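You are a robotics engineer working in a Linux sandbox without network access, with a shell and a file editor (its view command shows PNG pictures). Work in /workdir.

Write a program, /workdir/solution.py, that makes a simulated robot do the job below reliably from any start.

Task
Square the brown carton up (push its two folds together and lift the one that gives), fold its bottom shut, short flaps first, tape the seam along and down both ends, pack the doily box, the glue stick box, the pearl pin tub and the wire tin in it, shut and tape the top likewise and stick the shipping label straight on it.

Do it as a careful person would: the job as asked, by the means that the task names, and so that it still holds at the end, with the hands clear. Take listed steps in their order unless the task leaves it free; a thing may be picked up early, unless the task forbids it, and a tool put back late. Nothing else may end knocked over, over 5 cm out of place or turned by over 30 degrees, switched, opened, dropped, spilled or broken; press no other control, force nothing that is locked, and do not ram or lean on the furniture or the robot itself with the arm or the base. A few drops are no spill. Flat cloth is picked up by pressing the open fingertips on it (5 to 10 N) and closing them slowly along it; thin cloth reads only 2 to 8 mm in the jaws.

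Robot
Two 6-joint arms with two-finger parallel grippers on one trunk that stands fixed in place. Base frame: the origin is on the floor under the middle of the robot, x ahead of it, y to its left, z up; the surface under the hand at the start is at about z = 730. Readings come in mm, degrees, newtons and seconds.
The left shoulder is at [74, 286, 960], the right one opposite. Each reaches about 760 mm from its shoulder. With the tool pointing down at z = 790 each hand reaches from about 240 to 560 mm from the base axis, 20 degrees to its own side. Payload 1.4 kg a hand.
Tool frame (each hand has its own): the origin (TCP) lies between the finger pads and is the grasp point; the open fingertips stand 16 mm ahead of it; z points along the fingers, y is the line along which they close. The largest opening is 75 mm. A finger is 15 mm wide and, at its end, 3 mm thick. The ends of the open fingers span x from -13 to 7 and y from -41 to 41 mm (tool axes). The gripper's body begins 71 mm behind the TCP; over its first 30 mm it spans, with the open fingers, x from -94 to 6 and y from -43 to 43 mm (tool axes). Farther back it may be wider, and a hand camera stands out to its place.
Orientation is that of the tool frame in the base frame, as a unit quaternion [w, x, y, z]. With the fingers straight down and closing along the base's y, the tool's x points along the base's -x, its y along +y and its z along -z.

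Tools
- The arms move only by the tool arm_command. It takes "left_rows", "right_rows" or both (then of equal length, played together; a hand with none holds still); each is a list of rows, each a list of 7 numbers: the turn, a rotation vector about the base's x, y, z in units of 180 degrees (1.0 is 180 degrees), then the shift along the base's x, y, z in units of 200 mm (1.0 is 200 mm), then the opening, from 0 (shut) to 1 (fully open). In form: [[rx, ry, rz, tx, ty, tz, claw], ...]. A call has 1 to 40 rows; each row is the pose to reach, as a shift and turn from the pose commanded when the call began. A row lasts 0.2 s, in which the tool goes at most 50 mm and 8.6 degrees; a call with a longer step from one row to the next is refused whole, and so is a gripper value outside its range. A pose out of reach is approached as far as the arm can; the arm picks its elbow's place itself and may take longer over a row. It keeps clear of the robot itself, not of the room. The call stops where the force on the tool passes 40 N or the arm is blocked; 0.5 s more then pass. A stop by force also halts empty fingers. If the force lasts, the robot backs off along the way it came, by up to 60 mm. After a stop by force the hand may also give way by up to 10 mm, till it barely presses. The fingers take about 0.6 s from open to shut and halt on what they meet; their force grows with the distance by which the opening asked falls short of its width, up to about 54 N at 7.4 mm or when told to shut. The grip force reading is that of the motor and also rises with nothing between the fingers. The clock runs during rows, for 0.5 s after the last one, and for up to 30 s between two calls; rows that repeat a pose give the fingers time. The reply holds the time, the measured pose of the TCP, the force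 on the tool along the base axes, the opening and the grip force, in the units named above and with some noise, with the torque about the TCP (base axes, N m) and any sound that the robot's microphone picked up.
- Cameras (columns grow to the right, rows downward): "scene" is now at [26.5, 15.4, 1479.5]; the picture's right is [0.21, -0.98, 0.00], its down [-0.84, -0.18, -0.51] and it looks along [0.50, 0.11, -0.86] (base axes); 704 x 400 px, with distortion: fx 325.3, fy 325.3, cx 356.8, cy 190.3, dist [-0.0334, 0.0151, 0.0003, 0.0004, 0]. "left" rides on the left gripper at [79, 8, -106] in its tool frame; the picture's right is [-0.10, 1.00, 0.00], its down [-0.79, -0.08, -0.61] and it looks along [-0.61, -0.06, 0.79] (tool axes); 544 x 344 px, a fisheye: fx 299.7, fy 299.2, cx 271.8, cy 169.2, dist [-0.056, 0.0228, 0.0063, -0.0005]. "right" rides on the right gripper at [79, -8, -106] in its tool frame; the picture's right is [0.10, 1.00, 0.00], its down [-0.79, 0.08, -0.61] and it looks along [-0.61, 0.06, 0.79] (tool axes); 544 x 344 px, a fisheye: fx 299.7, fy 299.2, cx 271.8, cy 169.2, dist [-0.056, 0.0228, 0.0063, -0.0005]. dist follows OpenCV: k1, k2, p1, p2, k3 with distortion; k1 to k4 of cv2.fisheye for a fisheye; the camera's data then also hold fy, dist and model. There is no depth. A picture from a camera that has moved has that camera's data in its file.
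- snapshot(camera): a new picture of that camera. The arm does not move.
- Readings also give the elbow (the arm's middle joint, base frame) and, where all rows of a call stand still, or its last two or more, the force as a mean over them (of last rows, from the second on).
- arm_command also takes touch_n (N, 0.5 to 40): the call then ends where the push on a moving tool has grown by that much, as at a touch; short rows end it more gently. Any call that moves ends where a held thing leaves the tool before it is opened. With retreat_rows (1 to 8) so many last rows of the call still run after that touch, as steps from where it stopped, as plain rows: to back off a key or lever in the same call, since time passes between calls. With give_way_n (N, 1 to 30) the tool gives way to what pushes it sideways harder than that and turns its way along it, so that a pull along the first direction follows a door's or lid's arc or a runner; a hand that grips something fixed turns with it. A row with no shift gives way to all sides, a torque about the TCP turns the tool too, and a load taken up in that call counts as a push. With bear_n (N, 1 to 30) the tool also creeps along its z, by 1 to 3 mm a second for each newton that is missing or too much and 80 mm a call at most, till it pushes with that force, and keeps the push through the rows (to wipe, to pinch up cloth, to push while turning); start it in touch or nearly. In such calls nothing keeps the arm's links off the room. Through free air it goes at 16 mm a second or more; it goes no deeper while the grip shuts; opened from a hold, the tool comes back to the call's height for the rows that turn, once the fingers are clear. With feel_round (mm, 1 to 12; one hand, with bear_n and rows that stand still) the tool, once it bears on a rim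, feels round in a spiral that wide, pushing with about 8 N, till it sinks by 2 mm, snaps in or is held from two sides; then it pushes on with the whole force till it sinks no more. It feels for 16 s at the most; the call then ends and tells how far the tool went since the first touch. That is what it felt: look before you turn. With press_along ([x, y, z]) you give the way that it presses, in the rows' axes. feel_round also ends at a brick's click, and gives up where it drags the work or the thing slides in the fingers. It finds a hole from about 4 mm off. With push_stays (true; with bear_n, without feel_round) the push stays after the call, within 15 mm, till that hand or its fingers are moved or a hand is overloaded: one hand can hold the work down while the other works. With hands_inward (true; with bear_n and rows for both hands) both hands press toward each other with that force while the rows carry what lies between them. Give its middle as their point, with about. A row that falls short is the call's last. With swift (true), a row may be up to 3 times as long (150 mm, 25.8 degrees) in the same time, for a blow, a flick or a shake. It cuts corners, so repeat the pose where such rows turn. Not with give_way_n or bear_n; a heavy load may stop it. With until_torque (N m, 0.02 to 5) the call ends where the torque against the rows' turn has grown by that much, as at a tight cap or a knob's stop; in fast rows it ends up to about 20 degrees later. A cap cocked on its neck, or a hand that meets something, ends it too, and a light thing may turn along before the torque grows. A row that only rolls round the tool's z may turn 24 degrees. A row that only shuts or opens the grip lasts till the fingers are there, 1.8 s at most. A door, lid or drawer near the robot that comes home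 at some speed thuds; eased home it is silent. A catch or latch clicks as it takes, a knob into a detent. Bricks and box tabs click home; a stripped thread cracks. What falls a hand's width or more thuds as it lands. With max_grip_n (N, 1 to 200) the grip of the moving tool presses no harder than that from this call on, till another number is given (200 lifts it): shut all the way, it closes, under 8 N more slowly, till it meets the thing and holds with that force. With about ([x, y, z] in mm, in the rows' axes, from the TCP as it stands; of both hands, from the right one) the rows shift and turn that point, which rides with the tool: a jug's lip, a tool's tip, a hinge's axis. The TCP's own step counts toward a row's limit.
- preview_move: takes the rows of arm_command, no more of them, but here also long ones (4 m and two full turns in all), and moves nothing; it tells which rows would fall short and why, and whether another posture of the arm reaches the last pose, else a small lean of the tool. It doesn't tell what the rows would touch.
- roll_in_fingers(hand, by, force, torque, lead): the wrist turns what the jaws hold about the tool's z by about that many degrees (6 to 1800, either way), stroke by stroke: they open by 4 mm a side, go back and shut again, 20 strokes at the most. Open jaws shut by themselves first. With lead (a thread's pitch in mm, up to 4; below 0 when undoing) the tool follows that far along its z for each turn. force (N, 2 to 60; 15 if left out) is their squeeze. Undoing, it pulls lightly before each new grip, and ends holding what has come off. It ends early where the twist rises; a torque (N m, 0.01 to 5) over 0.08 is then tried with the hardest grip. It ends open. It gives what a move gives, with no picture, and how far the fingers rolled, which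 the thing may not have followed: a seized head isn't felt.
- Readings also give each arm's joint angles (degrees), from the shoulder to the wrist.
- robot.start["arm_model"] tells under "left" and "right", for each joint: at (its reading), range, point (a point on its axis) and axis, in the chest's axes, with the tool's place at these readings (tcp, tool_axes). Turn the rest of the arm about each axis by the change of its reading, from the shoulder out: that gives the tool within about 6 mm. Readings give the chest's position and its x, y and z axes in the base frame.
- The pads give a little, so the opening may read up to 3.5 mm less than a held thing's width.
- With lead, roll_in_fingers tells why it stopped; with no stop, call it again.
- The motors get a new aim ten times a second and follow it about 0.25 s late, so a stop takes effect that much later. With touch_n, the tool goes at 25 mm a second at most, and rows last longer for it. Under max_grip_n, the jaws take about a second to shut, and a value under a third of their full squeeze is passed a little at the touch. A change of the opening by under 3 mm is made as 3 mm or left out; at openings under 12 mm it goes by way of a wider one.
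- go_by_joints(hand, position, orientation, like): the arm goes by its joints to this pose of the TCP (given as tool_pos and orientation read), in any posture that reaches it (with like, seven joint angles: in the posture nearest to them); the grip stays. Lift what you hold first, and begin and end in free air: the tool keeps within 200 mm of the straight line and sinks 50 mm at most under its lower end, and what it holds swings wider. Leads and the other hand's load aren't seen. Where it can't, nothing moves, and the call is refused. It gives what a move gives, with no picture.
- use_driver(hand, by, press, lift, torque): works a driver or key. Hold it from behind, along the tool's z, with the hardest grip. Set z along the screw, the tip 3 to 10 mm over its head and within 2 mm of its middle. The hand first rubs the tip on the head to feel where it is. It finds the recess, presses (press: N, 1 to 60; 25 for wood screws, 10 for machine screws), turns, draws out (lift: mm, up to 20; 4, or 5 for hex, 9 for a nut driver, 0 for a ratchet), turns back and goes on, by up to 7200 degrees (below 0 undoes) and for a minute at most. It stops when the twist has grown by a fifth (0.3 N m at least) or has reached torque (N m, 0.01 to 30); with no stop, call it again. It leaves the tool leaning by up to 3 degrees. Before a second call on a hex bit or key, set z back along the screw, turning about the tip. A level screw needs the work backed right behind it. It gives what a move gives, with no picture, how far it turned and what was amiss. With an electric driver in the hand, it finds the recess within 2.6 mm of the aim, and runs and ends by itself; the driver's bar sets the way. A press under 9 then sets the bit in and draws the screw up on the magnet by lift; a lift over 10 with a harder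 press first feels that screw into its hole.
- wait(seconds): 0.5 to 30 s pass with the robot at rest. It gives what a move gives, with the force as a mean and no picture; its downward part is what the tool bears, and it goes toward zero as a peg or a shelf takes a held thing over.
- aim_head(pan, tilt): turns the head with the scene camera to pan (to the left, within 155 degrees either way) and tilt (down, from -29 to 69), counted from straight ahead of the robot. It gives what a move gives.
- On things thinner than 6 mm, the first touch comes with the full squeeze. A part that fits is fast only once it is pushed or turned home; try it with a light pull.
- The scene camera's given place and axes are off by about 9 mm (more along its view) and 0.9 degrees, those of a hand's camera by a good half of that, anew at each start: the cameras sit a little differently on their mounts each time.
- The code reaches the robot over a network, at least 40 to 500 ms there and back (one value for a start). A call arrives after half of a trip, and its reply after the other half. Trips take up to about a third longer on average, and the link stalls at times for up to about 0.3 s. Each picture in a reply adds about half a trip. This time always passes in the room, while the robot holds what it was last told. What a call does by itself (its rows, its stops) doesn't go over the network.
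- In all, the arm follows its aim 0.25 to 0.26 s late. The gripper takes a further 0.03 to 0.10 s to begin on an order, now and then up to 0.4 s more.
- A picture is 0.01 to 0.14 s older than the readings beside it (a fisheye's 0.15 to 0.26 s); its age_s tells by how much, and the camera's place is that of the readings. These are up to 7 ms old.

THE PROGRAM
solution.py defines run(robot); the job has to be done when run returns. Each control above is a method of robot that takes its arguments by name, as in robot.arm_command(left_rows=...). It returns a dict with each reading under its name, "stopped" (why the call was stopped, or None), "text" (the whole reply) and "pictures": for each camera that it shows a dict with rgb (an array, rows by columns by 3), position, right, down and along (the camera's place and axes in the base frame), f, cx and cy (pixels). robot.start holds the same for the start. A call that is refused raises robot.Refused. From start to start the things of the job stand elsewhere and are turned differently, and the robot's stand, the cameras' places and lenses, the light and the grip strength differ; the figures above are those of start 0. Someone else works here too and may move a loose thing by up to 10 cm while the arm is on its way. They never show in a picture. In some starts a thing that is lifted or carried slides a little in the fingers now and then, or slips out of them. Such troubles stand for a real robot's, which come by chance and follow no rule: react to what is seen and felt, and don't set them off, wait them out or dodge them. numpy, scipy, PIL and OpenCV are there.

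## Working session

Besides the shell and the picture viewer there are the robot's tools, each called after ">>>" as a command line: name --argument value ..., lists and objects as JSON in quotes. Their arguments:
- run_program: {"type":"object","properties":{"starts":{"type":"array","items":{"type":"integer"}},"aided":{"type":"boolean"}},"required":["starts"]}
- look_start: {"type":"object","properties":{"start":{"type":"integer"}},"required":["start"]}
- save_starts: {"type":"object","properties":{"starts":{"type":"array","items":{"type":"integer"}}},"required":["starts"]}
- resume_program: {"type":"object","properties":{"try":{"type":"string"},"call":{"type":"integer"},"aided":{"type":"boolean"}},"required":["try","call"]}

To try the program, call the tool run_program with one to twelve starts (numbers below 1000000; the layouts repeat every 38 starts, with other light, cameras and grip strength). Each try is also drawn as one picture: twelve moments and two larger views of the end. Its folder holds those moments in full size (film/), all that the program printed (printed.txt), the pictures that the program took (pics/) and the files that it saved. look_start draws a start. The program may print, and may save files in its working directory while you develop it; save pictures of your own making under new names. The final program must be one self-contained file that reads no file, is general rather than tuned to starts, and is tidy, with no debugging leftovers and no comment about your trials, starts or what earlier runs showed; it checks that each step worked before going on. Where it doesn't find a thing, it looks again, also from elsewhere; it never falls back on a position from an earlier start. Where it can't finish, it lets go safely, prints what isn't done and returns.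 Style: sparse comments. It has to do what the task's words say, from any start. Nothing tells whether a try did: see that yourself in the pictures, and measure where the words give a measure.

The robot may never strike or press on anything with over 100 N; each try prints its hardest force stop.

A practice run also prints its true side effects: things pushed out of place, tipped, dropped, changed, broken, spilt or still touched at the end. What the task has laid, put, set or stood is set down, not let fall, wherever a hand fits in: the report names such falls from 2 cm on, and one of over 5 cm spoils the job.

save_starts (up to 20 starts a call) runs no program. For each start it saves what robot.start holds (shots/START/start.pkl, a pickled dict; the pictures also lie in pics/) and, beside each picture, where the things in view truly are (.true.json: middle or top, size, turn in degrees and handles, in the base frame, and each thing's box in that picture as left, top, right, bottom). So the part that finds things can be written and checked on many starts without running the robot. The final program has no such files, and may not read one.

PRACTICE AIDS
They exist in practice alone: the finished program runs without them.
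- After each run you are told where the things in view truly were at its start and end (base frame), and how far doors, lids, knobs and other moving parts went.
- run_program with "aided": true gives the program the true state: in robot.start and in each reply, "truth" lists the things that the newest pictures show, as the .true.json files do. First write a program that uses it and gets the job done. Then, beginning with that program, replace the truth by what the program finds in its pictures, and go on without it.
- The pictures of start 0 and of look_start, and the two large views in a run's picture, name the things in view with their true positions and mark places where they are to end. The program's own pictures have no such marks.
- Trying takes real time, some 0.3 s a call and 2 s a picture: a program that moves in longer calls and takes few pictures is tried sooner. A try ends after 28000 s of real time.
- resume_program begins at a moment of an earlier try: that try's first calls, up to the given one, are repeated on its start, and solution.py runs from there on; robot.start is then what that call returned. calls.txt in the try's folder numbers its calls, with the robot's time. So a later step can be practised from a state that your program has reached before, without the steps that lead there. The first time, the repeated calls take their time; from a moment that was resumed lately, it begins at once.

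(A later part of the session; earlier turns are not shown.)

```bash
cd /workdir/runs; for d in 12[6-9]_* 13*; do n=$(grep -c "leant" $d/log.txt 2>/dev/null); [ "${n:-0}" != 0 ] && echo $d $n $(grep leant $d/log.txt | head -1 | cut -c1-170); done; ls -d 12[6-9]_* 13* | wc -l; cat ../dev/pack.py
```

```text
128_start4022 3 #320 stow:177<pack:235 {'touch_n': 8} L [386.5 29.2 767.4] F[ 0.6 -2.4 6.1] o39.4 {'the left forearm leant on something, up to 7 N': ''}
131_start4019 3 #537 stow:179<pack:235 {'touch_n': 8} L [382.1 11.2 765.8] F[-1.9 2.5 2.9] o39.3 {'the left forearm leant on something, up to 7 N': ''}
132_start4023 3 #292 stow:179<pack:235 {'touch_n': 8} L [374.8 -2.6 767.3] F[ 2.4 -4.1 3.9] o39.2 {'the left forearm leant on something, up to 6 N': ''}
132_start4025 1 #305 stow:183<pack:235 {'max_grip_n': 200} L [380. 11.8 767.3] F[-1.3 1.1 1.7] o48.3 {'the left forearm leant on something, up to 4 N': ''}
132_start4030 3 #303 stow:179<pack:235 {'touch_n': 8} L [384. 39.2 772.1] F[-1.9 1.4 2.7] o39.3 {'the left forearm leant on something, up to 6 N': ''}
132_start4033 3 #352 stow:179<pack:235 {'touch_n': 8} L [385.8 27. 765.2] F[-0.8 1.1 2.1] o39.2 {'the left forearm leant on something, up to 5 N': ''}
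133_start4036 3 #302 stow:180<pack:235 {'touch_n': 8} L [374.5 19.2 762. ] F[-1.3 1. 3.2] o39.3 {'the left forearm leant on something, up to 6 N': ''}
133_start4038 3 #377 stow:180<pack:235 {'touch_n': 8} L [381.7 35.2 771.5] F[-2. 1.9 4.8] o39.4 {'the left forearm leant on something, up to 6 N': ''}
134_start4041 2 #416 stow:190<pack:241 {'max_grip_n': 200} L [383.7 34.5 769.1] F[-2.3 1.8 1.6] o48.4 {'the left forearm leant on something, up to 6 N': ''}
135_start4043 3 #359 stow:186<pack:241 {'touch_n': 8} L [386. 19.8 768.7] F[-2.1 0.2 4.7] o39.3 {'the left forearm leant on something, up to 9 N': ''}
135_start4044 2 #339 stow:186<pack:241 {'touch_n': 8} L [376.6 18.2 767.9] F[ 2.1 -3.1 4.5] o39.4 {'the left forearm leant on something, up to 6 N': ''}
139_start1036 3 #388 stow:188<pack:241 {'touch_n': 8} L [374.2 36.7 771.4] F[-2.2 0.6 2.8] o39.1 {'the left forearm leant on something, up to 7 N': ''}
67
from tape import *

HAND_FOR = {DOILIES: 'left', GLUE: 'left', TUB: 'right', TIN: 'right'}
# In the carton: the middle along and across, the height of the bed, and the hand's pitch and roll.
BED = {GLUE: (-24, 37, FLOOR, -3, 18), DOILIES: (-32, -20, FLOOR, -3, -8),
       TIN: (-66, -16, FLOOR + 32, -4, -3), TUB: (-11, -16, FLOOR + 32, -2, -3)}
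OFF_CENTRE = {GLUE: (17, 6, -5), DOILIES: (25,), TUB: (0,), TIN: (0,)}
GRIP_HEIGHT = {GLUE: 23, DOILIES: 30, TUB: 29, TIN: 24}
UPRIGHT, ANY_PITCH = (-3, 2, 7), (-25, -15, -3, *range(5, 51, 5), 53, 56, 58, 60, 62)


def wide(name):
    return min(75, SIZE[name][1] + 22)


def paper_on(view, c, yaw):
    """The largest pale patch on the shut carton's top: its turn against the carton, and its size in labels."""
    top = np.stack(np.meshgrid(np.arange(-96, 97), np.arange(-68, 69), [LOW + 2]), -1)[:, :, 0]
    px = view.cam.project(c + top @ turn(Z, yaw).T).astype(np.float32)
    pale = cv2.remap(view.cam.warmth, px[..., 0], px[..., 1], cv2.INTER_LINEAR) < 0.6
    rims = cv2.findContours(cv2.morphologyEx(pale.astype(np.uint8), cv2.MORPH_OPEN, np.ones((5, 5))), cv2.RETR_EXTERNAL, cv2.CHAIN_APPROX_NONE)[0]
    if not rims:
        return 0.0, 0.0
    rim = max(rims, key=cv2.contourArea)
    return wrap(cv2.minAreaRect(rim)[2], 90), cv2.contourArea(rim) / (114 * 76)


class Packer(Dragger):
    held = None  # the item in a hand: its name, and its middle and axes in the tool's frame
    stowed = None  # the item last set down in the carton
    retrievals = ()  # the items tried for after a fall into the carton

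    def grasps(self, name, c, yaw, pitches, blocks):
        """The hand's poses for taking an item at this place among these prisms, the best first."""
        kin = self.rig.kin[HAND_FOR[name]]
        ahead = bearing(c - kin.base)
        found = []
        for way, pitch in product(ahead + np.arange(-90, 91, 15) if name in ROUND else (yaw, yaw + 180), pitches):
            R = down(way, pitch)
            height = max(GRIP_HEIGHT[name], np.interp(pitch, (31, 58, 60, 62), (0, 27, 29.5, 34.5)))  # the camera clears the table
            offsets = (-2, -7, -12, -16, -20, -24) if pitch > 15 else OFF_CENTRE[name]
            for off in offsets:
                p = c + heading(way) * off + Z * height
                margin = kin.margin(p, R)
                spare = heading(ahead) * (12 if pitch < 50 else 0)  # a stretched arm isn't where it reads
                if margin > 5 and kin.margin(p + Z * 45 + spare, R) > 2:
                    room = min(clearance(p + Z * up, R, wide(name), blocks) for up in (0, 45))
                    if room > 3:
                        found.append((min(margin, 18) + 2 * min(room, 14) - abs(pitch + 3) / 2 - abs(wrap(way - ahead)) / 30
                                      - (2.5 if pitch > 15 else 1) * (offsets[0] - off)
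                                      - np.interp(pitch, (58, 60, 62), (0, 8, 45)), p, R))
                        break
        return [g[1:] for g in sorted(found, key=lambda g: -g[0])]

    def take(self, name, p, R):
        rig, h = self.rig, HAND_FOR[name]
        c, yaw = self.eyes.places[name]
        high = max(170, self.eyes.blocks(POSTER)[:, 6].max() + 20)
        rig.follow({h: [(*rig.eased(h, above(p, high), R), 75), rig.eased(h, above(p, 90), R, 6), (p + Z * 45, R)]}, step=40, spin=8)
        seen, turned = self.eyes.confirm(h, name, np.interp(-R[2, 2], (0.6, 0.9), (0.3, 0.75)))
        T = turn(Z, 0 if name in ROUND else turned - yaw)
        self.pick(name, seen, seen + T @ (p - c), T @ R, 7)

    def pick(self, name, seen, p, R, slack):
        """From just above this pose, closes the hand on an item and lifts it."""
        rig, h = self.rig, HAND_FOR[name]
        aim = p + rig.lag(h) * [1, 1, 0]
        if not rig.feel(h, [(aim + Z * 35, R, wide(name)), (aim, R, wide(name))], 12, 7):
            rig.settle(h, p, step=4, touch_n=12)
        if rig.pose(h)[0][2] > p[2] + slack:
            raise Upset(f'the hand met something over the {name}')
        rig.grip(h, 0, 7)
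        rig.grip(h, 0, 18)
        if not -8 < rig.opening(h) - SIZE[name][1] < 4:
            raise Upset(f"the {name} isn't in the fingers")
        p, R = rig.pose(h)
        self.eyes.places[name] = seen, bearing(R[:, 1]) - 90
        self.held = name, R.T @ (seen + Z * SIZE[name][2] / 2 - p) * [1, 0, 1], R.T @ turn(Z, self.eyes.places[name][1])
        rig.move(h, p + Z * 25, R, step=12, carrying=True)

    def holding(self, c, yaw):
        """The hand's pose with the held item standing at this place."""
        name, middle, frame_in_hand = self.held
        R = turn(Z, yaw) @ frame_in_hand.T
        return c + Z * SIZE[name][2] / 2 - R @ middle, R

    def headroom(self, goal):
        """The least height at which the held item gets to a pose of the hand, or None."""
        name, middle, frame_in_hand = self.held
        h = HAND_FOR[name]
        blocks = self.eyes.blocks(name)
        base = block(0, 0, *SIZE[name][:2], *[-SIZE[name][2] / 2] * 2) @ frame_in_hand.T + middle
        start = self.rig.aim[h][0] - Z * 25, self.rig.aim[h][1]
        for up in (25, 50, 75, 95):
            way = [(p + Z * up, R) for p, R in (blend(start, goal, t) for t in np.linspace(0, 1, 9))]
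            if all(self.rig.kin[h].margin(p, R) > 1 and clearance(p, R, SIZE[name][1], blocks) > 3
                   and gaps(p + base @ R.T, blocks).min() > 6 for p, R in way[1:]):
                return up
        return None

    def spot(self, room, later):
        """A place (c, yaw, height on the way) for the held item, where it can best be taken from among the later prisms."""
        name = self.held[0]
        kin, blocks = self.rig.kin[HAND_FOR[name]], self.eyes.blocks(name)
        here, spots = self.eyes.places[name][0], []
        for c in GRID[::4, ::4][room[::4, ::4] > SIZE[name][1] / 2 + 10]:
            reach = np.linalg.norm((c - kin.base)[:2])
            for aside in (0, -30, 30, -60, 60) if 230 < reach < 660 else ():
                yaw = bearing(c - kin.base) + aside
                free = room[cells(footprint(prisms(name, c, yaw), 30))].min()
                if free > 8:
                    spots.append((np.linalg.norm(c - here) / 5 + 2 * max(0, reach - 500) + 2 * max(0, 290 - c[0])
                                  + 2 * max(0, 32 - free) + abs(aside) / 4, c, yaw))
        usable = []
        for _, c, yaw in sorted(spots, key=lambda s: s[0])[:800]:
            p, R = self.holding(c, yaw)
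            if kin.margin(p, R) > 6 and clearance(p + Z * 5, R, wide(name), blocks) > 5 and (up := self.headroom((p, R))):
                usable.append((c, yaw, up))
                if self.grasps(name, c, yaw, UPRIGHT, later):
                    return usable[-1]
                if len(usable) > 40:
                    break
        return usable[0] if usable else None

    def set_down(self, c, yaw, up):
        rig, name = self.rig, self.held[0]
        h = HAND_FOR[name]
        p, R = self.holding(c, yaw)
        rig.follow({h: [(rig.aim[h][0] + Z * (up - 25), rig.aim[h][1]), (p + Z * up, R), (p + Z * 15, R)]}, step=25, carrying=True)
        rig.feel(h, [(p - Z * 3, R)], 6, 9, 4)
        rig.grip(h, wide(name))
        self.held = None
        self.eyes.places[name] = c, yaw
        rig.rise(h, 120)

    def relocate(self, name, avoid, later):
        """Moves an item to bare table outside the prisms to avoid; returns whether it could."""
        eyes = self.eyes
        eyes.survey([name])
        c, yaw = eyes.places[name]
        own = gaps(GRID, prisms(name, c, yaw)) < 32
        room = room_in((eyes.bare | own & eyes.extent) & (gaps(GRID, np.vstack([avoid, eyes.blocks(name)])) > 10))
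        ways = self.grasps(name, c, yaw, ANY_PITCH, eyes.blocks(name))
        if not ways:
            return False
        self.take(name, *ways[0])
        spot = self.spot(room, later)
        self.set_down(*spot or (*eyes.places[name], 25))
        self.home(HAND_FOR[name])
        return spot is not None

    def draw_out(self, name):
        """Draws an item that can't be picked up well to where it can; returns whether it could."""
        blocks = self.eyes.blocks(name)
        c, yaw = self.eyes.places[name]
        u, v = (axis * np.sign(axis[0]) * (side / 2 - 12) for axis, side in zip(axes(yaw), SIZE[name]))
        for pitches, off in product((UPRIGHT, ANY_PITCH[::2]), (0 * Z, u, -u, u + v)):
            if plan := self.drag_plan(name, c + off + Z * SIZE[name][2],
                                      lambda *at: self.grasps(name, *at, pitches, blocks), blocks):
                self.drag(name, *plan)
                self.home()
                return True
        return False

    def stow(self, c, yaw, check):
        """Lowers the held item into the open carton."""
        rig = self.rig
        name, middle, frame_in_hand = self.held
        h = HAND_FOR[name]
        u, v = axes(yaw)
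        along, across, bed, pitch, roll = BED[name]
        R = turn(u, roll) @ down(yaw, pitch)
        along += OFF_CENTRE[name][0] - np.clip(-np.dot(frame_in_hand[:, 0], middle), min(OFF_CENTRE[name]), OFF_CENTRE[name][0])
        low = np.abs((R @ frame_in_hand)[2]) @ vec(*SIZE[name]) / 2
        p = c + u * along + v * across + Z * (bed + low) - R @ middle

        def over(height):
            aside = v * across * np.interp(height, (0, 20, 130), (0, -0.1, -0.9))
            aside -= u * np.dot(p - c, u) * np.interp(height, (0, 60), (0, 0.12))
            lean = turn(u, roll * np.interp(height, (35, 130), (1, 0)))
            return rig.eased(h, p + Z * height + aside, lean @ down(yaw, pitch * np.interp(height, (45, 100), (1, 0))), 6)

        top = 190 - bed
        rig.follow({h: [rig.eased(h, rig.aim[h][0] * [1, 1, 0] + Z * (p[2] + top + 10), rig.aim[h][1]), over(top)]}, carrying=True)
        check()
        rig.follow({h: [over(height) for height in (150, 130, 100, 70, 45)]}, step=14, carrying=True)
        p = p + rig.lag(h) * [0.7, 0.7, 0]
        rig.feel(h, [over(height) for height in (25, 12, -4)], 8, 16)
        if rig.pose(h)[0][2] > p[2] + 14:
            rig.follow({h: [over(height) for height in (45, 70, 100, 130, top)]}, step=20, carrying=True)
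            raise Upset(f'the {name} caught on something in the carton')
        rig.grip(h, SIZE[name][1] + 8)
        self.held, self.stowed = None, name
        rig.follow({h: [over(height) for height in (20, 45, 70, 100, 130, top)]}, step=20)

    def look_in(self, h, c, yaw):
        self.rig.move(h, *self.rig.eased(h, c + Z * 215 - heading(yaw) * 40, down(yaw), 6), 75, step=40)
        return self.eyes.view(h)

    def packed(self, name, c, yaw):
        """Whether the hand's camera shows the item in the carton."""
        view = self.look_in(HAND_FOR[name], c, yaw)
        self.home()
        inside = c + block(0, 0, LENGTH, WIDTH, FLOOR, SHORT_HEIGHT) @ turn(Z, yaw).T
        colour, pts = PARTS[name][0]
        return view.inside(colour, inside)[0] > 0.15 * view.inside(colour, c + pts)[2]

    def retrieve(self, name, c, yaw):
        """Takes up again an item that has fallen into the carton; returns whether it could."""
        rig, h = self.rig, HAND_FOR[name]
        self.retrievals += (name,)
        view, found = self.look_in(h, c, yaw), []
        lens = view.cam.p
        for bed in FLOOR + vec(0, 22, 32)[:1 if name == GLUE else 3]:
            view.cam.p = lens - Z * bed
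            found.append((*view.locate(name, lambda at: gaps(at, prisms(FOOT, c, yaw)) < 0), bed))
        worth, x, bed = max(found, key=lambda f: f[0] - f[2] / 400)
        seen, walls, ways = vec(*x[:2], TABLE + bed), prisms(WALLS, c, yaw), []
        for way, pitch, roll, off in product(yaw + np.arange(-30, 211, 15) if name in ROUND else (x[2], x[2] + 180),
                                             range(-24, 25, 8), range(-18, 19, 6), (0,) if name in ROUND else range(-36, 37, 12)):
            p, R = seen + heading(way) * off + Z * GRIP_HEIGHT[name], down(way, pitch, roll)
            if abs(wrap(way - yaw)) < 90 and min(rig.kin[h].margin(p + Z * up, R) for up in (0, 100)) > 3:
                room = min(clearance(p + Z * up, R, wide(name), walls) for up in (0, 40, 80, 120))
                ways.append((min(room, 8) - (abs(pitch) + abs(roll) + abs(off - OFF_CENTRE[name][0]) / 4) / 8, room, p, R))
        _, room, p, R = max(ways, key=lambda w: w[0], default=(0, -99, 0, 0))
        trace('retrieve', worth, x, bed, room, p, R[:, 2] if ways else 0)
        if worth < 0.4 or room < -3 or self.retrievals.count(name) > 3:
            self.home()
            return False
        rig.follow({h: [(*rig.eased(h, p + Z * 170, R, 4), wide(name)), (p + Z * 100, R), (p + Z * 45, R)]}, step=14)
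        self.pick(name, seen, p, R, 16)
        return True


class Labeller(Hands):
    def pinch(self, centre, way, pitch):
        """The left hand's pose, jaws above each other, on the near end of a label that points this way."""
        u, v = axes(way)
        R = down(way + 40, pitch) @ turn(Z, 90)
        return centre - u * 44 - v * 15 - R[:, 2] * 13, R

    def take_label(self):
        """Returns the hand's pitch, and its pose in the label's frame."""
        rig, eyes = self.rig, self.eyes
        c, yaw = eyes.places[LABEL]
        pitch = max(range(64, 50, -3), key=lambda pitch: min(rig.kin['left'].margin(*self.pinch(c + Z * 75, yaw + 90, pitch)), 8))
        p, R = self.pinch(c + Z * 75, yaw + 90, pitch)
        ahead = heading(yaw + 130)
        rig.follow({'left': [(*rig.eased('left', p - ahead * 70 + Z * 90, R), 50), (p - ahead * 50 + Z * 20, R)]}, step=40, spin=8)
        c, yaw = eyes.confirm('left', LABEL, 0.4)
        p, R = self.pinch(c + Z * 75, yaw + 90, pitch)
        rig.move('left', p - ahead * 25 + Z * 5, R, 26, step=8)
        rig.move('left', p + rig.lag('left'), step=5, touch_n=10)
        rig.grip('left', 0)
        u, T = heading(yaw + 90), turn(Z, yaw + 90)
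        p, R = rig.pose('left')
        hold = T.T @ (p - c - Z * 75) * [1, 1, 0] + Z * 13 * math.cos(math.radians(pitch)), T.T @ R
        rig.follow({'left': [(p + Z * up - u * back, R) for up, back in ((8, 20), (28, 60), (110, 70))]}, step=8)
        return hold

    def lay_label(self, c, yaw, hold):
        """Lays the held label on the carton's top, far end first, and pins it with the right hand."""
        rig = self.rig
        u, v = axes(yaw)
        T = turn(Z, yaw)
        middle = c - v * 22 + Z * (LOW + BOARD / 2)
        p, R = middle + T @ hold[0] + Z * 7 - u * 10 - v * 4, T @ hold[1]
        upright_hand = down(yaw + 90, 12, 12)

        def finger(along, across, up, force=0):
            tip = middle + u * along + v * across + Z * up
            return *self.press('right', tip - upright_hand[:, 2] * 16, upright_hand, -Z * force, tip), 0

        rig.follow({'left': [rig.eased('left', p + Z * 125 + u * 20, R, 6), (p + Z * 80 + u * 20, R)]}, step=25)
        rig.follow({'left': [(p + Z * up + u * ahead, R) for up, ahead in ((60, 14), (40, 8), (20, 2), (2, 0))]}, step=8)
        rig.follow({'right': [finger(60, -20, 110), finger(28, 0, 25)]}, step=40)
        rig.move('right', *finger(28, 0, 4, 5), step=6)
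        self.bear('right', 8)
        back = -heading(yaw + 40)
        rig.follow({'left': [(p + Z * 5, R, 12)] * 2})
        rig.follow({'left': [(p + back * away + Z * up, R) for away, up in ((15, 6), (40, 8), (70, 50))]}, step=6)

        def holder(up, force=0):
            R, tip = down(yaw, 32, -40), middle - u * 80 + v * 75 + Z * up
            return *self.press('left', tip - R[:, 2] * 16, R, -Z * force, tip), 0

        rig.follow({'left': [(p + back * 60 + v * 90 + Z * 90, R), holder(70), holder(15)]})
        rig.move('left', *holder(6, 12), step=6)
        self.bear('left', 12)
        level = np.dot(rig.pose('right')[0] + upright_hand[:, 2] * 16 - middle, Z)
        path = []
        for across in (0, -15, 15, -30, 30):
            for along in (52, -52):
                path += [finger(0, across, level + 8), finger(0, across, level, 5), finger(along, across, level, 5),
                         finger(along, across, level + 8)]
        rig.follow({'right': [finger(28, 0, level + 8), *path, finger(0, 0, 50)]}, step=14)
        rig.follow({'left': [holder(40)]})
```

View /workdir/runs/139_start2065/film.png

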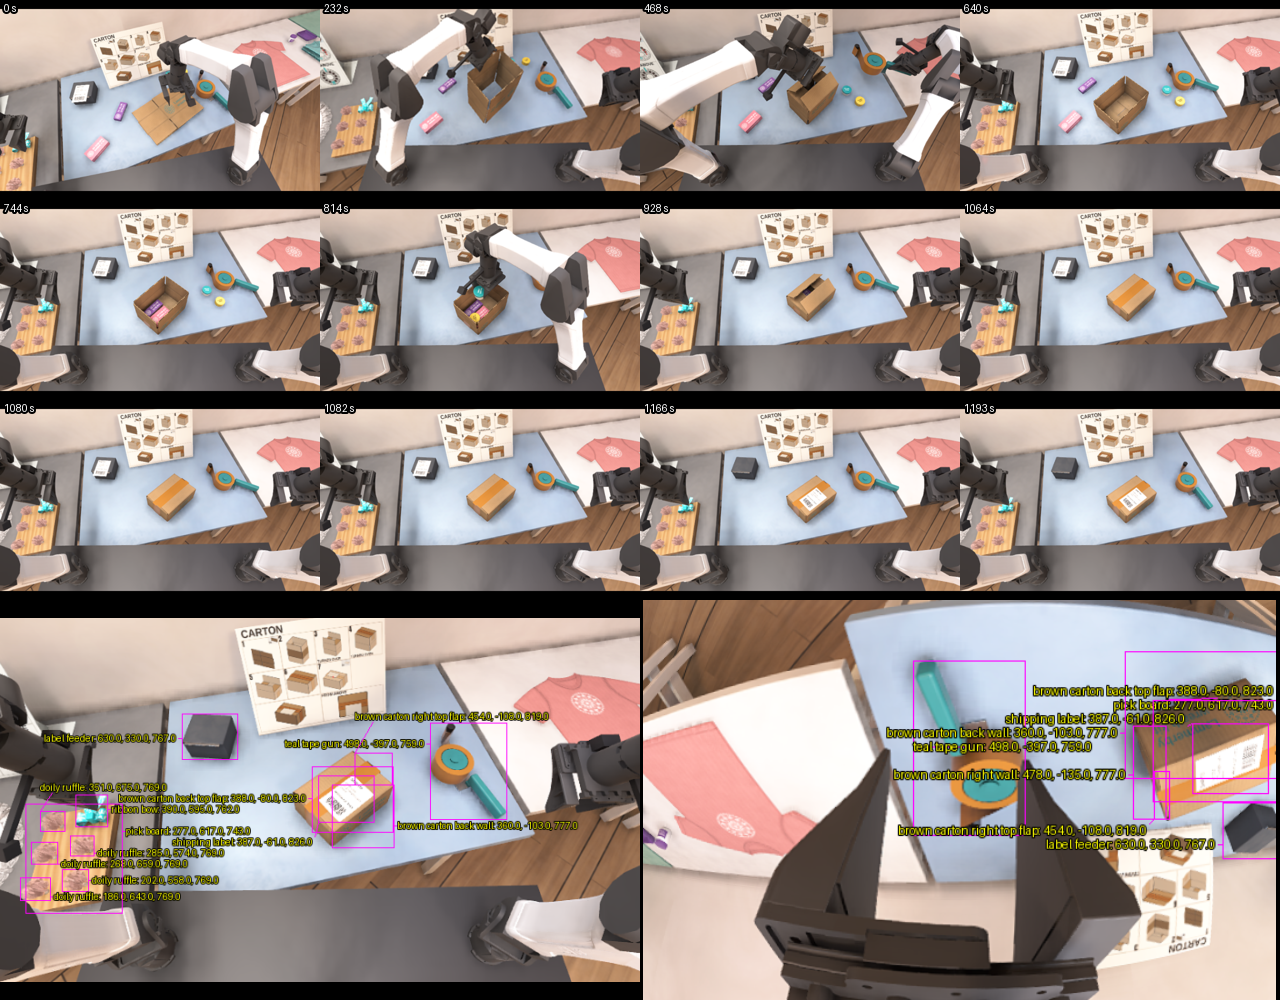

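>>> run_program --starts '[4055,4056,4057,4058,4059,4060,4061,4062,4063,4064,4065,4066]' --aided true

```text
start 4055: the program ran to its end; ended at 1074 s after 557 calls; force stops 0; side effects: none; picture: runs/140_start4055/film.png
truly, at the start (base frame, mm): brown carton middle [370.0, -140.0, 732.0], turned -46.0 degrees; doily box middle [255.0, 150.0, 746.0], turned 28.0 degrees; brown carton inside top [342.0, -167.0, 803.0], turned -46.0 degrees; glue stick box middle [290.0, 306.0, 741.0], turned -171.0 degrees; pearl pin tub middle [640.0, -212.0, 747.0], turned -69.0 degrees; wire tin middle [660.0, -338.0, 743.0], turned -41.0 degrees; shipping label middle [576.0, 304.0, 805.0], turned -101.0 degrees; brown carton left bottom flap middle [293.0, -172.0, 738.0], turned to 0.0 degrees (shut 90.0, open 0.0); brown carton front bottom flap middle [312.0, -196.0, 732.0], turned to 0.0 degrees (shut 90.0, open 0.0); brown carton left wall middle [349.0, -118.0, 738.0], turned to 2.0 degrees (shut 90.0, open 0.0); brown carton left top flap middle [404.0, -64.0, 738.0], turned to 0.0 degrees (shut 90.0, open 0.0); brown carton back bottom flap middle [409.0, -297.0, 741.0], turned to 0.0 degrees (shut 90.0, open 0.0); brown carton front top flap middle [428.0, -83.0, 732.0], turned to 0.0 degrees (shut 90.0, open 0.0); brown carton back wall middle [467.0, -240.0, 741.0], turned to 178.0 degrees (shut 90.0, open 0.0); brown carton back top flap middle [526.0, -183.0, 741.0], turned to 0.0 degrees (shut 90.0, open 0.0); teal tape gun middle [471.0, -450.0, 759.0], turned 21.0 degrees
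truly, at the end (base frame, mm): brown carton middle [474.0, -18.0, 777.0], turned -54.0 degrees; shipping label middle [399.0, -71.0, 825.0], turned -144.0 degrees; doily ruffle middle [249.0, 539.0, 769.0], turned 31.0 degrees; doily ruffle middle [167.0, 523.0, 769.0], turned -16.0 degrees; ribbon bow middle [355.0, 559.0, 762.0], turned 101.0 degrees; doily ruffle middle [233.0, 623.0, 769.0], turned -110.0 degrees; pick board middle [241.0, 581.0, 743.0], turned -79.0 degrees; doily ruffle middle [316.0, 639.0, 769.0], turned -63.0 degrees; doily ruffle middle [151.0, 607.0, 769.0], turned -157.0 degrees; teal tape gun middle [469.0, -452.0, 759.0], turned 21.0 degrees; label feeder middle [602.0, 299.0, 767.0], turned -101.0 degrees; brown carton back wall middle [361.0, -107.0, 777.0], turned to 92.7 degrees (shut 90.0, open 0.0); brown carton back top flap middle [390.0, -86.0, 823.0], turned to 90.1 degrees (shut 90.0, open 0.0); brown carton right top flap middle [455.0, -117.0, 819.0], turned to 89.8 degrees (shut 90.0, open 0.0); brown carton right wall middle [477.0, -145.0, 777.0], turned to 87.3 degrees (shut 90.0, open 0.0)
truly, parts that move: brown carton left bottom flap turns from 90 (shut) to 0 (open) degrees: 0 at the start, -5.1 to 96.9 on the way, 89.7 at the end; brown carton front bottom flap turns from 90 (shut) to 0 (open) degrees: 0 at the start, -0.1 to 90.4 on the way, 90 at the end; brown carton left wall turns from 90 (shut) to 0 (open) degrees: 2 at the start, 2 to 135 on the way, 87.3 at the end; brown carton left top flap turns from 90 (shut) to 0 (open) degrees: 0 at the start, -5.5 to 95.9 on the way, 89.8 at the end; brown carton back bottom flap turns from 90 (shut) to 0 (open) degrees: 0 at the start, -1.3 to 90.3 on the way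, 90 at the end; brown carton front top flap turns from 90 (shut) to 0 (open) degrees: 0 at the start, -1.9 to 90.3 on the way, 90.2 at the end; brown carton back wall turns from 90 (shut) to 0 (open) degrees: 178 at the start, 45 to 178 on the way, 92.7 at the end; brown carton back top flap turns from 90 (shut) to 0 (open) degrees: 0 at the start, -3 to 90.3 on the way, 90.1 at the end
@267 taped [1.0, 1.0, 1.0] 0.2s
!! #356 Upset the pearl pin tub has moved confirm:137<take:60
@505 taped [1.0, 1.0, 1.0] 0.3s
  ~ label 0.0 0.9840143120960295
== done call 557 t1074 c[474, -18, 777] y-54 t90 bbf=90 btf=90 fbf=90 ftf=90 lbf=90 ltf=90 lw=87 rbf=90 rtf=90 | doily -23,-7,23 y7 t0 | glue -13,53,18 y9 t0 | pearl -2,2,56 y49 t0 | wire -54,-7,52 y-60 t0 | shipping -5,-20,95 y-90 t0

start 4056: the program ran to its end; ended at 1090 s after 557 calls; force stops 0; side effects: none; picture: runs/140_start4056/film.png
truly, at the start (base frame, mm): brown carton middle [342.0, -32.0, 732.0], turned -81.0 degrees; doily box middle [269.0, 211.0, 746.0], turned 115.0 degrees; brown carton inside top [303.0, -38.0, 803.0], turned -81.0 degrees; glue stick box middle [493.0, 204.0, 741.0], turned -40.0 degrees; pearl pin tub middle [698.0, -347.0, 747.0], turned -142.0 degrees; wire tin middle [560.0, -187.0, 743.0], turned 27.0 degrees; shipping label middle [562.0, 346.0, 805.0], turned -103.0 degrees; teal tape gun middle [449.0, -402.0, 759.0], turned 19.0 degrees; brown carton left wall middle [337.0, -2.0, 738.0], turned to 2.0 degrees (shut 90.0, open 0.0); brown carton left bottom flap middle [260.0, -15.0, 738.0], turned to 0.0 degrees (shut 90.0, open 0.0); brown carton left top flap middle [413.0, 11.0, 738.0], turned to 0.0 degrees (shut 90.0, open 0.0); brown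 carton front bottom flap middle [262.0, -45.0, 732.0], turned to 0.0 degrees (shut 90.0, open 0.0); brown carton front top flap middle [422.0, -19.0, 732.0], turned to 0.0 degrees (shut 90.0, open 0.0); brown carton right bottom flap middle [293.0, -212.0, 734.0], turned to -0.0 degrees (shut 90.0, open 0.0); brown carton right wall middle [370.0, -200.0, 734.0], turned to 2.0 degrees (shut 90.0, open 0.0); brown carton back bottom flap middle [284.0, -183.0, 741.0], turned to 0.0 degrees (shut 90.0, open 0.0)
truly, at the end (base frame, mm): brown carton middle [476.0, -12.0, 777.0], turned -54.0 degrees; shipping label middle [405.0, -66.0, 826.0], turned -142.0 degrees; doily ruffle middle [214.0, 574.0, 769.0], turned 31.0 degrees; ribbon bow middle [320.0, 595.0, 762.0], turned 101.0 degrees; doily ruffle middle [132.0, 558.0, 769.0], turned -16.0 degrees; teal tape gun middle [446.0, -402.0, 759.0], turned 19.0 degrees; doily ruffle middle [198.0, 659.0, 769.0], turned -110.0 degrees; pick board middle [206.0, 617.0, 743.0], turned -79.0 degrees; doily ruffle middle [280.0, 675.0, 769.0], turned -63.0 degrees; label feeder middle [588.0, 340.0, 767.0], turned -103.0 degrees; brown carton back wall middle [364.0, -102.0, 777.0], turned to 92.7 degrees (shut 90.0, open 0.0); brown carton back top flap middle [393.0, -81.0, 823.0], turned to 90.2 degrees (shut 90.0, open 0.0); brown carton right top flap middle [458.0, -111.0, 818.0], turned to 91.3 degrees (shut 90.0, open 0.0); brown carton right wall middle [480.0, -139.0, 777.0], turned to 87.3 degrees (shut 90.0, open 0.0)
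truly, parts that move: brown carton left wall turns from 90 (shut) to 0 (open) degrees: 2 at the start, 2 to 135 on the way, 87.3 at the end; brown carton left bottom flap turns from 90 (shut) to 0 (open) degrees: 0 at the start, -5 to 96.9 on the way, 89.7 at the end; brown carton left top flap turns from 90 (shut) to 0 (open) degrees: 0 at the start, -5.2 to 97.2 on the way, 89.9 at the end; brown carton front bottom flap turns from 90 (shut) to 0 (open) degrees: 0 at the start, 0 to 90.5 on the way, 90 at the end; brown carton front top flap turns from 90 (shut) to 0 (open) degrees: 0 at the start, -1.5 to 90.3 on the way, 90.2 at the end; brown carton right bottom flap turns from 90 (shut) to 0 (open) degrees: -0 at the start, -0 to 158.3 on the way, 89.7 at the end; brown carton right wall turns from 90 (shut) to 0 (open) degrees: 2 at the start, 2 to 90.4 on the way, 87.3 at the end; brown carton back bottom flap turns from 90 (shut) to 0 (open) degrees: 0 at the start, -1.4 to 90.3 on the way, 90 at the end
@282 taped [1.0, 1.0, 1.0] 0.3s
@505 taped [1.0, 1.0, 1.0] 0.3s
  ~ label 0.0 0.989843028624192
== done call 557 t1090 c[476, -12, 777] y-54 t90 bbf=90 btf=90 fbf=90 ftf=90 lbf=90 ltf=90 lw=87 rbf=90 rtf=91 | doily -24,-9,23 y6 t0 | glue -10,48,18 y6 t0 | pearl -3,-3,56 y33 t0 | wire -56,-10,52 y-70 t0 | shipping -1,-18,96 y-88 t0

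start 4057: the program ran to its end; ended at 1056 s after 560 calls; force stops 0; side effects: none; picture: runs/140_start4057/film.png
truly, at the start (base frame, mm): brown carton middle [281.0, 27.0, 732.0], turned -70.0 degrees; doily box middle [400.0, 227.0, 746.0], turned 68.0 degrees; brown carton inside top [244.0, 14.0, 803.0], turned -70.0 degrees; glue stick box middle [227.0, 381.0, 741.0], turned 26.0 degrees; pearl pin tub middle [546.0, -166.0, 747.0], turned -32.0 degrees; wire tin middle [660.0, -282.0, 743.0], turned -63.0 degrees; shipping label middle [500.0, 349.0, 805.0], turned -70.0 degrees; teal tape gun middle [406.0, -374.0, 759.0], turned 28.0 degrees; label feeder middle [524.0, 358.0, 767.0], turned -70.0 degrees; brown carton left top flap middle [344.0, 82.0, 738.0], turned to 0.0 degrees (shut 90.0, open 0.0); brown carton front top flap middle [358.0, 55.0, 732.0], turned to 0.0 degrees (shut 90.0, open 0.0); brown carton left wall middle [271.0, 55.0, 738.0], turned to 2.0 degrees (shut 90.0, open 0.0); brown carton right bottom flap middle [266.0, -159.0, 734.0], turned to -0.0 degrees (shut 90.0, open 0.0); brown carton left bottom flap middle [198.0, 29.0, 738.0], turned to 0.0 degrees (shut 90.0, open 0.0); brown carton back bottom flap middle [252.0, -132.0, 741.0], turned to 0.0 degrees (shut 90.0, open 0.0); brown carton right wall middle [339.0, -133.0, 734.0], turned to 2.0 degrees (shut 90.0, open 0.0)
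truly, at the end (base frame, mm): brown carton middle [480.0, -10.0, 777.0], turned -48.0 degrees; shipping label middle [409.0, -73.0, 825.0], turned -138.0 degrees; teal tape gun middle [405.0, -373.0, 759.0], turned 28.0 degrees; doily ruffle middle [179.0, 610.0, 769.0], turned 31.0 degrees; ribbon bow middle [284.0, 630.0, 762.0], turned 101.0 degrees; label feeder middle [524.0, 358.0, 767.0], turned -70.0 degrees; pick board middle [171.0, 652.0, 743.0], turned -79.0 degrees; doily ruffle middle [245.0, 710.0, 769.0], turned -63.0 degrees; doily ruffle middle [162.0, 694.0, 769.0], turned -110.0 degrees; brown carton back wall middle [377.0, -111.0, 777.0], turned to 92.7 degrees (shut 90.0, open 0.0); brown carton back top flap middle [404.0, -87.0, 823.0], turned to 90.1 degrees (shut 90.0, open 0.0); brown carton right top flap middle [472.0, -111.0, 819.0], turned to 89.8 degrees (shut 90.0, open 0.0); brown carton right wall middle [497.0, -136.0, 777.0], turned to 87.3 degrees (shut 90.0, open 0.0)
truly, parts that move: brown carton left top flap turns from 90 (shut) to 0 (open) degrees: 0 at the start, -5.3 to 96.2 on the way, 89.8 at the end; brown carton front top flap turns from 90 (shut) to 0 (open) degrees: 0 at the start, -1.8 to 90.3 on the way, 90.2 at the end; brown carton left wall turns from 90 (shut) to 0 (open) degrees: 2 at the start, 2 to 135 on the way, 87.3 at the end; brown carton right bottom flap turns from 90 (shut) to 0 (open) degrees: -0 at the start, -0 to 159.1 on the way, 89.7 at the end; brown carton left bottom flap turns from 90 (shut) to 0 (open) degrees: 0 at the start, -5 to 97.3 on the way, 89.7 at the end; brown carton back bottom flap turns from 90 (shut) to 0 (open) degrees: 0 at the start, -1.3 to 90.3 on the way, 90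 at the end; brown carton right wall turns from 90 (shut) to 0 (open) degrees: 2 at the start, 2 to 92.4 on the way, 87.3 at the end; brown carton front bottom flap turns from 90 (shut) to 0 (open) degrees: 0 at the start, -0.6 to 90.4 on the way, 90 at the end
@283 taped [1.0, 1.0, 1.0] 0.2s
  #320 stow:188<pack:241 {'touch_n': 8} L [373.5   9.8 766.4] F[-1.3 -0.3  2.2] o39.2   {'the left forearm leant on something, up to 4 N': ''}
  #321 stow:192<pack:241 {'max_grip_n': 200} L [375.3   7.7 765.3] F[0.  0.4 1.9] o48.2   {'the left forearm leant on something, up to 6 N': ''}
  #322 stow:194<pack:241  L [351.1 -11.9 950.3] F[-0.4 -0.2 -1.6] o48.2   {'the left forearm leant on something, up to 4 N': ''}
@506 taped [1.0, 1.0, 1.0] 0.3s
  ~ label -1.0809173583984375 1.0090604801477379
== done call 560 t1056 c[480, -10, 777] y-48 t90 bbf=90 btf=90 fbf=90 ftf=90 lbf=90 ltf=90 lw=87 rbf=90 rtf=90 | doily -29,-9,23 y4 t0 | glue -18,49,18 y5 t0 | pearl -6,-4,56 y77 t0 | wire -58,-7,52 y60 t0 | shipping -4,-23,95 y-90 t0

start 4058: the program ran to its end; ended at 1025 s after 539 calls; force stops 0; side effects: none; picture: runs/140_start4058/film.png
truly, at the start (base frame, mm): brown carton middle [395.0, -155.0, 732.0], turned -84.0 degrees; doily box middle [451.0, 204.0, 746.0], turned 25.0 degrees; brown carton inside top [356.0, -159.0, 803.0], turned -84.0 degrees; glue stick box middle [444.0, 51.0, 741.0], turned 54.0 degrees; pearl pin tub middle [577.0, -211.0, 747.0], turned 112.0 degrees; wire tin middle [680.0, -352.0, 743.0], turned -2.0 degrees; shipping label middle [649.0, 278.0, 805.0], turned -116.0 degrees; doily ruffle middle [285.0, 504.0, 769.0], turned 31.0 degrees; doily ruffle middle [202.0, 488.0, 769.0], turned -16.0 degrees; ribbon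 bow middle [390.0, 524.0, 762.0], turned 101.0 degrees; brown carton back bottom flap middle [330.0, -303.0, 741.0], turned to 0.0 degrees (shut 90.0, open 0.0); brown carton front bottom flap middle [314.0, -164.0, 732.0], turned to 0.0 degrees (shut 90.0, open 0.0); doily ruffle middle [268.0, 588.0, 769.0], turned -110.0 degrees; brown carton left bottom flap middle [315.0, -133.0, 738.0], turned to 0.0 degrees (shut 90.0, open 0.0); brown carton back wall middle [410.0, -294.0, 741.0], turned to 178.0 degrees (shut 90.0, open 0.0); doily ruffle middle [186.0, 572.0, 769.0], turned -157.0 degrees
truly, at the end (base frame, mm): brown carton middle [480.0, -10.0, 777.0], turned -51.0 degrees; shipping label middle [411.0, -68.0, 825.0], turned -142.0 degrees; doily ruffle middle [285.0, 504.0, 769.0], turned 31.0 degrees; doily ruffle middle [202.0, 488.0, 769.0], turned -16.0 degrees; ribbon bow middle [390.0, 524.0, 762.0], turned 101.0 degrees; doily ruffle middle [268.0, 588.0, 769.0], turned -110.0 degrees; doily ruffle middle [186.0, 572.0, 769.0], turned -157.0 degrees; pick board middle [277.0, 546.0, 743.0], turned -79.0 degrees; doily ruffle middle [351.0, 604.0, 769.0], turned -63.0 degrees; teal tape gun middle [506.0, -486.0, 759.0], turned 21.0 degrees; brown carton back wall middle [372.0, -105.0, 777.0], turned to 92.7 degrees (shut 90.0, open 0.0); brown carton back top flap middle [400.0, -83.0, 823.0], turned to 90.1 degrees (shut 90.0, open 0.0); brown carton right top flap middle [466.0, -110.0, 819.0], turned to 89.8 degrees (shut 90.0, open 0.0); brown carton right wall middle [490.0, -137.0, 777.0], turned to 87.3 degrees (shut 90.0, open 0.0)
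truly, parts that move: brown carton back bottom flap turns from 90 (shut) to 0 (open) degrees: 0 at the start, -1.3 to 90.3 on the way, 90 at the end; brown carton front bottom flap turns from 90 (shut) to 0 (open) degrees: 0 at the start, -0.4 to 90.4 on the way, 90 at the end; brown carton left bottom flap turns from 90 (shut) to 0 (open) degrees: 0 at the start, -5.1 to 96.6 on the way, 89.7 at the end; brown carton back wall turns from 90 (shut) to 0 (open) degrees: 178 at the start, 45 to 178 on the way, 92.7 at the end; brown carton left wall turns from 90 (shut) to 0 (open) degrees: 2 at the start, 2 to 135 on the way, 87.3 at the end; brown carton left top flap turns from 90 (shut) to 0 (open) degrees: 0 at the start, -5.5 to 95.6 on the way, 89.8 at the end; brown carton front top flap turns from 90 (shut) to 0 (open) degrees: 0 at the start, -1.3 to 90.3 on the way, 90.2 at the end; brown carton back top flap turns from 90 (shut) to 0 (open) degrees: 0 at the start, -1 to 90.3 on the way, 90.1 at the end
@263 taped [1.0, 1.0, 1.0] 0.2s
!! #332 Upset the wire tin has moved confirm:137<take:60
@487 taped [1.0, 1.0, 1.0] 0.3s
  ~ label -2.16107177734375 1.0139081255771007
== done call 539 t1024 c[480, -10, 777] y-51 t90 bbf=90 btf=90 fbf=90 ftf=90 lbf=90 ltf=90 lw=87 rbf=90 rtf=90 | doily -24,-9,23 y6 t0 | glue -18,47,18 y4 t0 | pearl -2,-5,56 y16 t0 | wire -57,-9,52 y-52 t0 | shipping -2,-18,95 y89 t0

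start 4059: the program ran to its end; ended at 952 s after 560 calls; force stops 0; side effects: none; picture: runs/140_start4059/film.png
truly, at the start (base frame, mm): brown carton middle [317.0, 5.0, 732.0], turned -68.0 degrees; doily box middle [319.0, 233.0, 746.0], turned -16.0 degrees; brown carton inside top [280.0, -10.0, 803.0], turned -68.0 degrees; glue stick box middle [342.0, 420.0, 741.0], turned -10.0 degrees; pearl pin tub middle [580.0, -155.0, 747.0], turned -61.0 degrees; wire tin middle [561.0, -241.0, 743.0], turned 132.0 degrees; shipping label middle [493.0, 332.0, 805.0], turned -81.0 degrees; brown carton back wall middle [370.0, -124.0, 741.0], turned to 178.0 degrees (shut 90.0, open 0.0); brown carton back bottom flap middle [294.0, -155.0, 741.0], turned to 0.0 degrees (shut 90.0, open 0.0); brown carton back top flap middle [445.0, -94.0, 741.0], turned to 0.0 degrees (shut 90.0, open 0.0); brown carton front bottom flap middle [242.0, -26.0, 732.0], turned to 0.0 degrees (shut 90.0, open 0.0); brown carton left wall middle [306.0, 33.0, 738.0], turned to 2.0 degrees (shut 90.0, open 0.0); brown carton left bottom flap middle [234.0, 4.0, 738.0], turned to 0.0 degrees (shut 90.0, open 0.0); brown carton front top flap middle [392.0, 36.0, 732.0], turned to 0.0 degrees (shut 90.0, open 0.0); brown carton left top flap middle [377.0, 62.0, 738.0], turned to 0.0 degrees (shut 90.0, open 0.0); label feeder middle [519.0, 336.0, 767.0], turned -81.0 degrees
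truly, at the end (base frame, mm): brown carton middle [478.0, -6.0, 777.0], turned -50.0 degrees; shipping label middle [404.0, -62.0, 826.0], turned -140.0 degrees; doily ruffle middle [214.0, 574.0, 769.0], turned 31.0 degrees; ribbon bow middle [320.0, 595.0, 762.0], turned 101.0 degrees; doily ruffle middle [132.0, 558.0, 769.0], turned -16.0 degrees; teal tape gun middle [435.0, -415.0, 759.0], turned 21.0 degrees; doily ruffle middle [198.0, 659.0, 769.0], turned -110.0 degrees; pick board middle [206.0, 617.0, 743.0], turned -79.0 degrees; doily ruffle middle [280.0, 675.0, 769.0], turned -63.0 degrees; label feeder middle [519.0, 336.0, 767.0], turned -81.0 degrees; brown carton back wall middle [371.0, -102.0, 777.0], turned to 92.7 degrees (shut 90.0, open 0.0); brown carton back top flap middle [399.0, -79.0, 823.0], turned to 90.1 degrees (shut 90.0, open 0.0); brown carton right top flap middle [466.0, -106.0, 819.0], turned to 89.9 degrees (shut 90.0, open 0.0); brown carton right wall middle [490.0, -132.0, 777.0], turned to 87.3 degrees (shut 90.0, open 0.0)
truly, parts that move: brown carton back wall turns from 90 (shut) to 0 (open) degrees: 178 at the start, 45 to 178 on the way, 92.7 at the end; brown carton back bottom flap turns from 90 (shut) to 0 (open) degrees: 0 at the start, -1.2 to 90.3 on the way, 90 at the end; brown carton back top flap turns from 90 (shut) to 0 (open) degrees: 0 at the start, -1.1 to 90.3 on the way, 90.1 at the end; brown carton front bottom flap turns from 90 (shut) to 0 (open) degrees: 0 at the start, -0.4 to 90.4 on the way, 90 at the end; brown carton left wall turns from 90 (shut) to 0 (open) degrees: 2 at the start, 2 to 135 on the way, 87.3 at the end; brown carton left bottom flap turns from 90 (shut) to 0 (open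) degrees: 0 at the start, -5.2 to 97.2 on the way, 89.7 at the end; brown carton front top flap turns from 90 (shut) to 0 (open) degrees: 0 at the start, -1.3 to 90.3 on the way, 90.2 at the end; brown carton left top flap turns from 90 (shut) to 0 (open) degrees: 0 at the start, -5.2 to 97 on the way, 89.9 at the end
@281 taped [1.0, 1.0, 1.0] 0.3s
@508 taped [1.0, 1.0, 1.0] 0.3s
  ~ label -1.4878692626953125 0.9922668513388735
== done call 560 t952 c[478, -6, 777] y-50 t90 bbf=90 btf=90 fbf=90 ftf=90 lbf=90 ltf=90 lw=87 rbf=90 rtf=90 | doily -25,-9,23 y6 t0 | glue -2,50,18 y7 t0 | pearl -5,-2,56 y50 t0 | wire -56,-8,52 y56 t0 | shipping -8,-21,96 y-90 t0

start 4060: the program ran to its end; ended at 1112 s after 561 calls; force stops 0; side effects: none; picture: runs/140_start4060/film.png
truly, at the start (base frame, mm): brown carton middle [306.0, 61.0, 732.0], turned -82.0 degrees; doily box middle [437.0, 261.0, 746.0], turned 166.0 degrees; brown carton inside top [267.0, 56.0, 803.0], turned -82.0 degrees; glue stick box middle [296.0, 402.0, 741.0], turned -3.0 degrees; pearl pin tub middle [534.0, -91.0, 747.0], turned -68.0 degrees; wire tin middle [616.0, -209.0, 743.0], turned -31.0 degrees; shipping label middle [527.0, 411.0, 805.0], turned -93.0 degrees; teal tape gun middle [440.0, -343.0, 759.0], turned 15.0 degrees; brown carton left top flap middle [379.0, 102.0, 738.0], turned to 0.0 degrees (shut 90.0, open 0.0); brown carton left wall middle [302.0, 91.0, 738.0], turned to 2.0 degrees (shut 90.0, open 0.0); brown carton front top flap middle [387.0, 73.0, 732.0], turned to 0.0 degrees (shut 90.0, open 0.0); brown carton left bottom flap middle [225.0, 80.0, 738.0], turned to 0.0 degrees (shut 90.0, open 0.0); brown carton front bottom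 flap middle [226.0, 50.0, 732.0], turned to 0.0 degrees (shut 90.0, open 0.0); label feeder middle [553.0, 410.0, 767.0], turned -93.0 degrees; brown carton back wall middle [326.0, -77.0, 741.0], turned to 178.0 degrees (shut 90.0, open 0.0); brown carton back top flap middle [407.0, -66.0, 741.0], turned to 0.0 degrees (shut 90.0, open 0.0)
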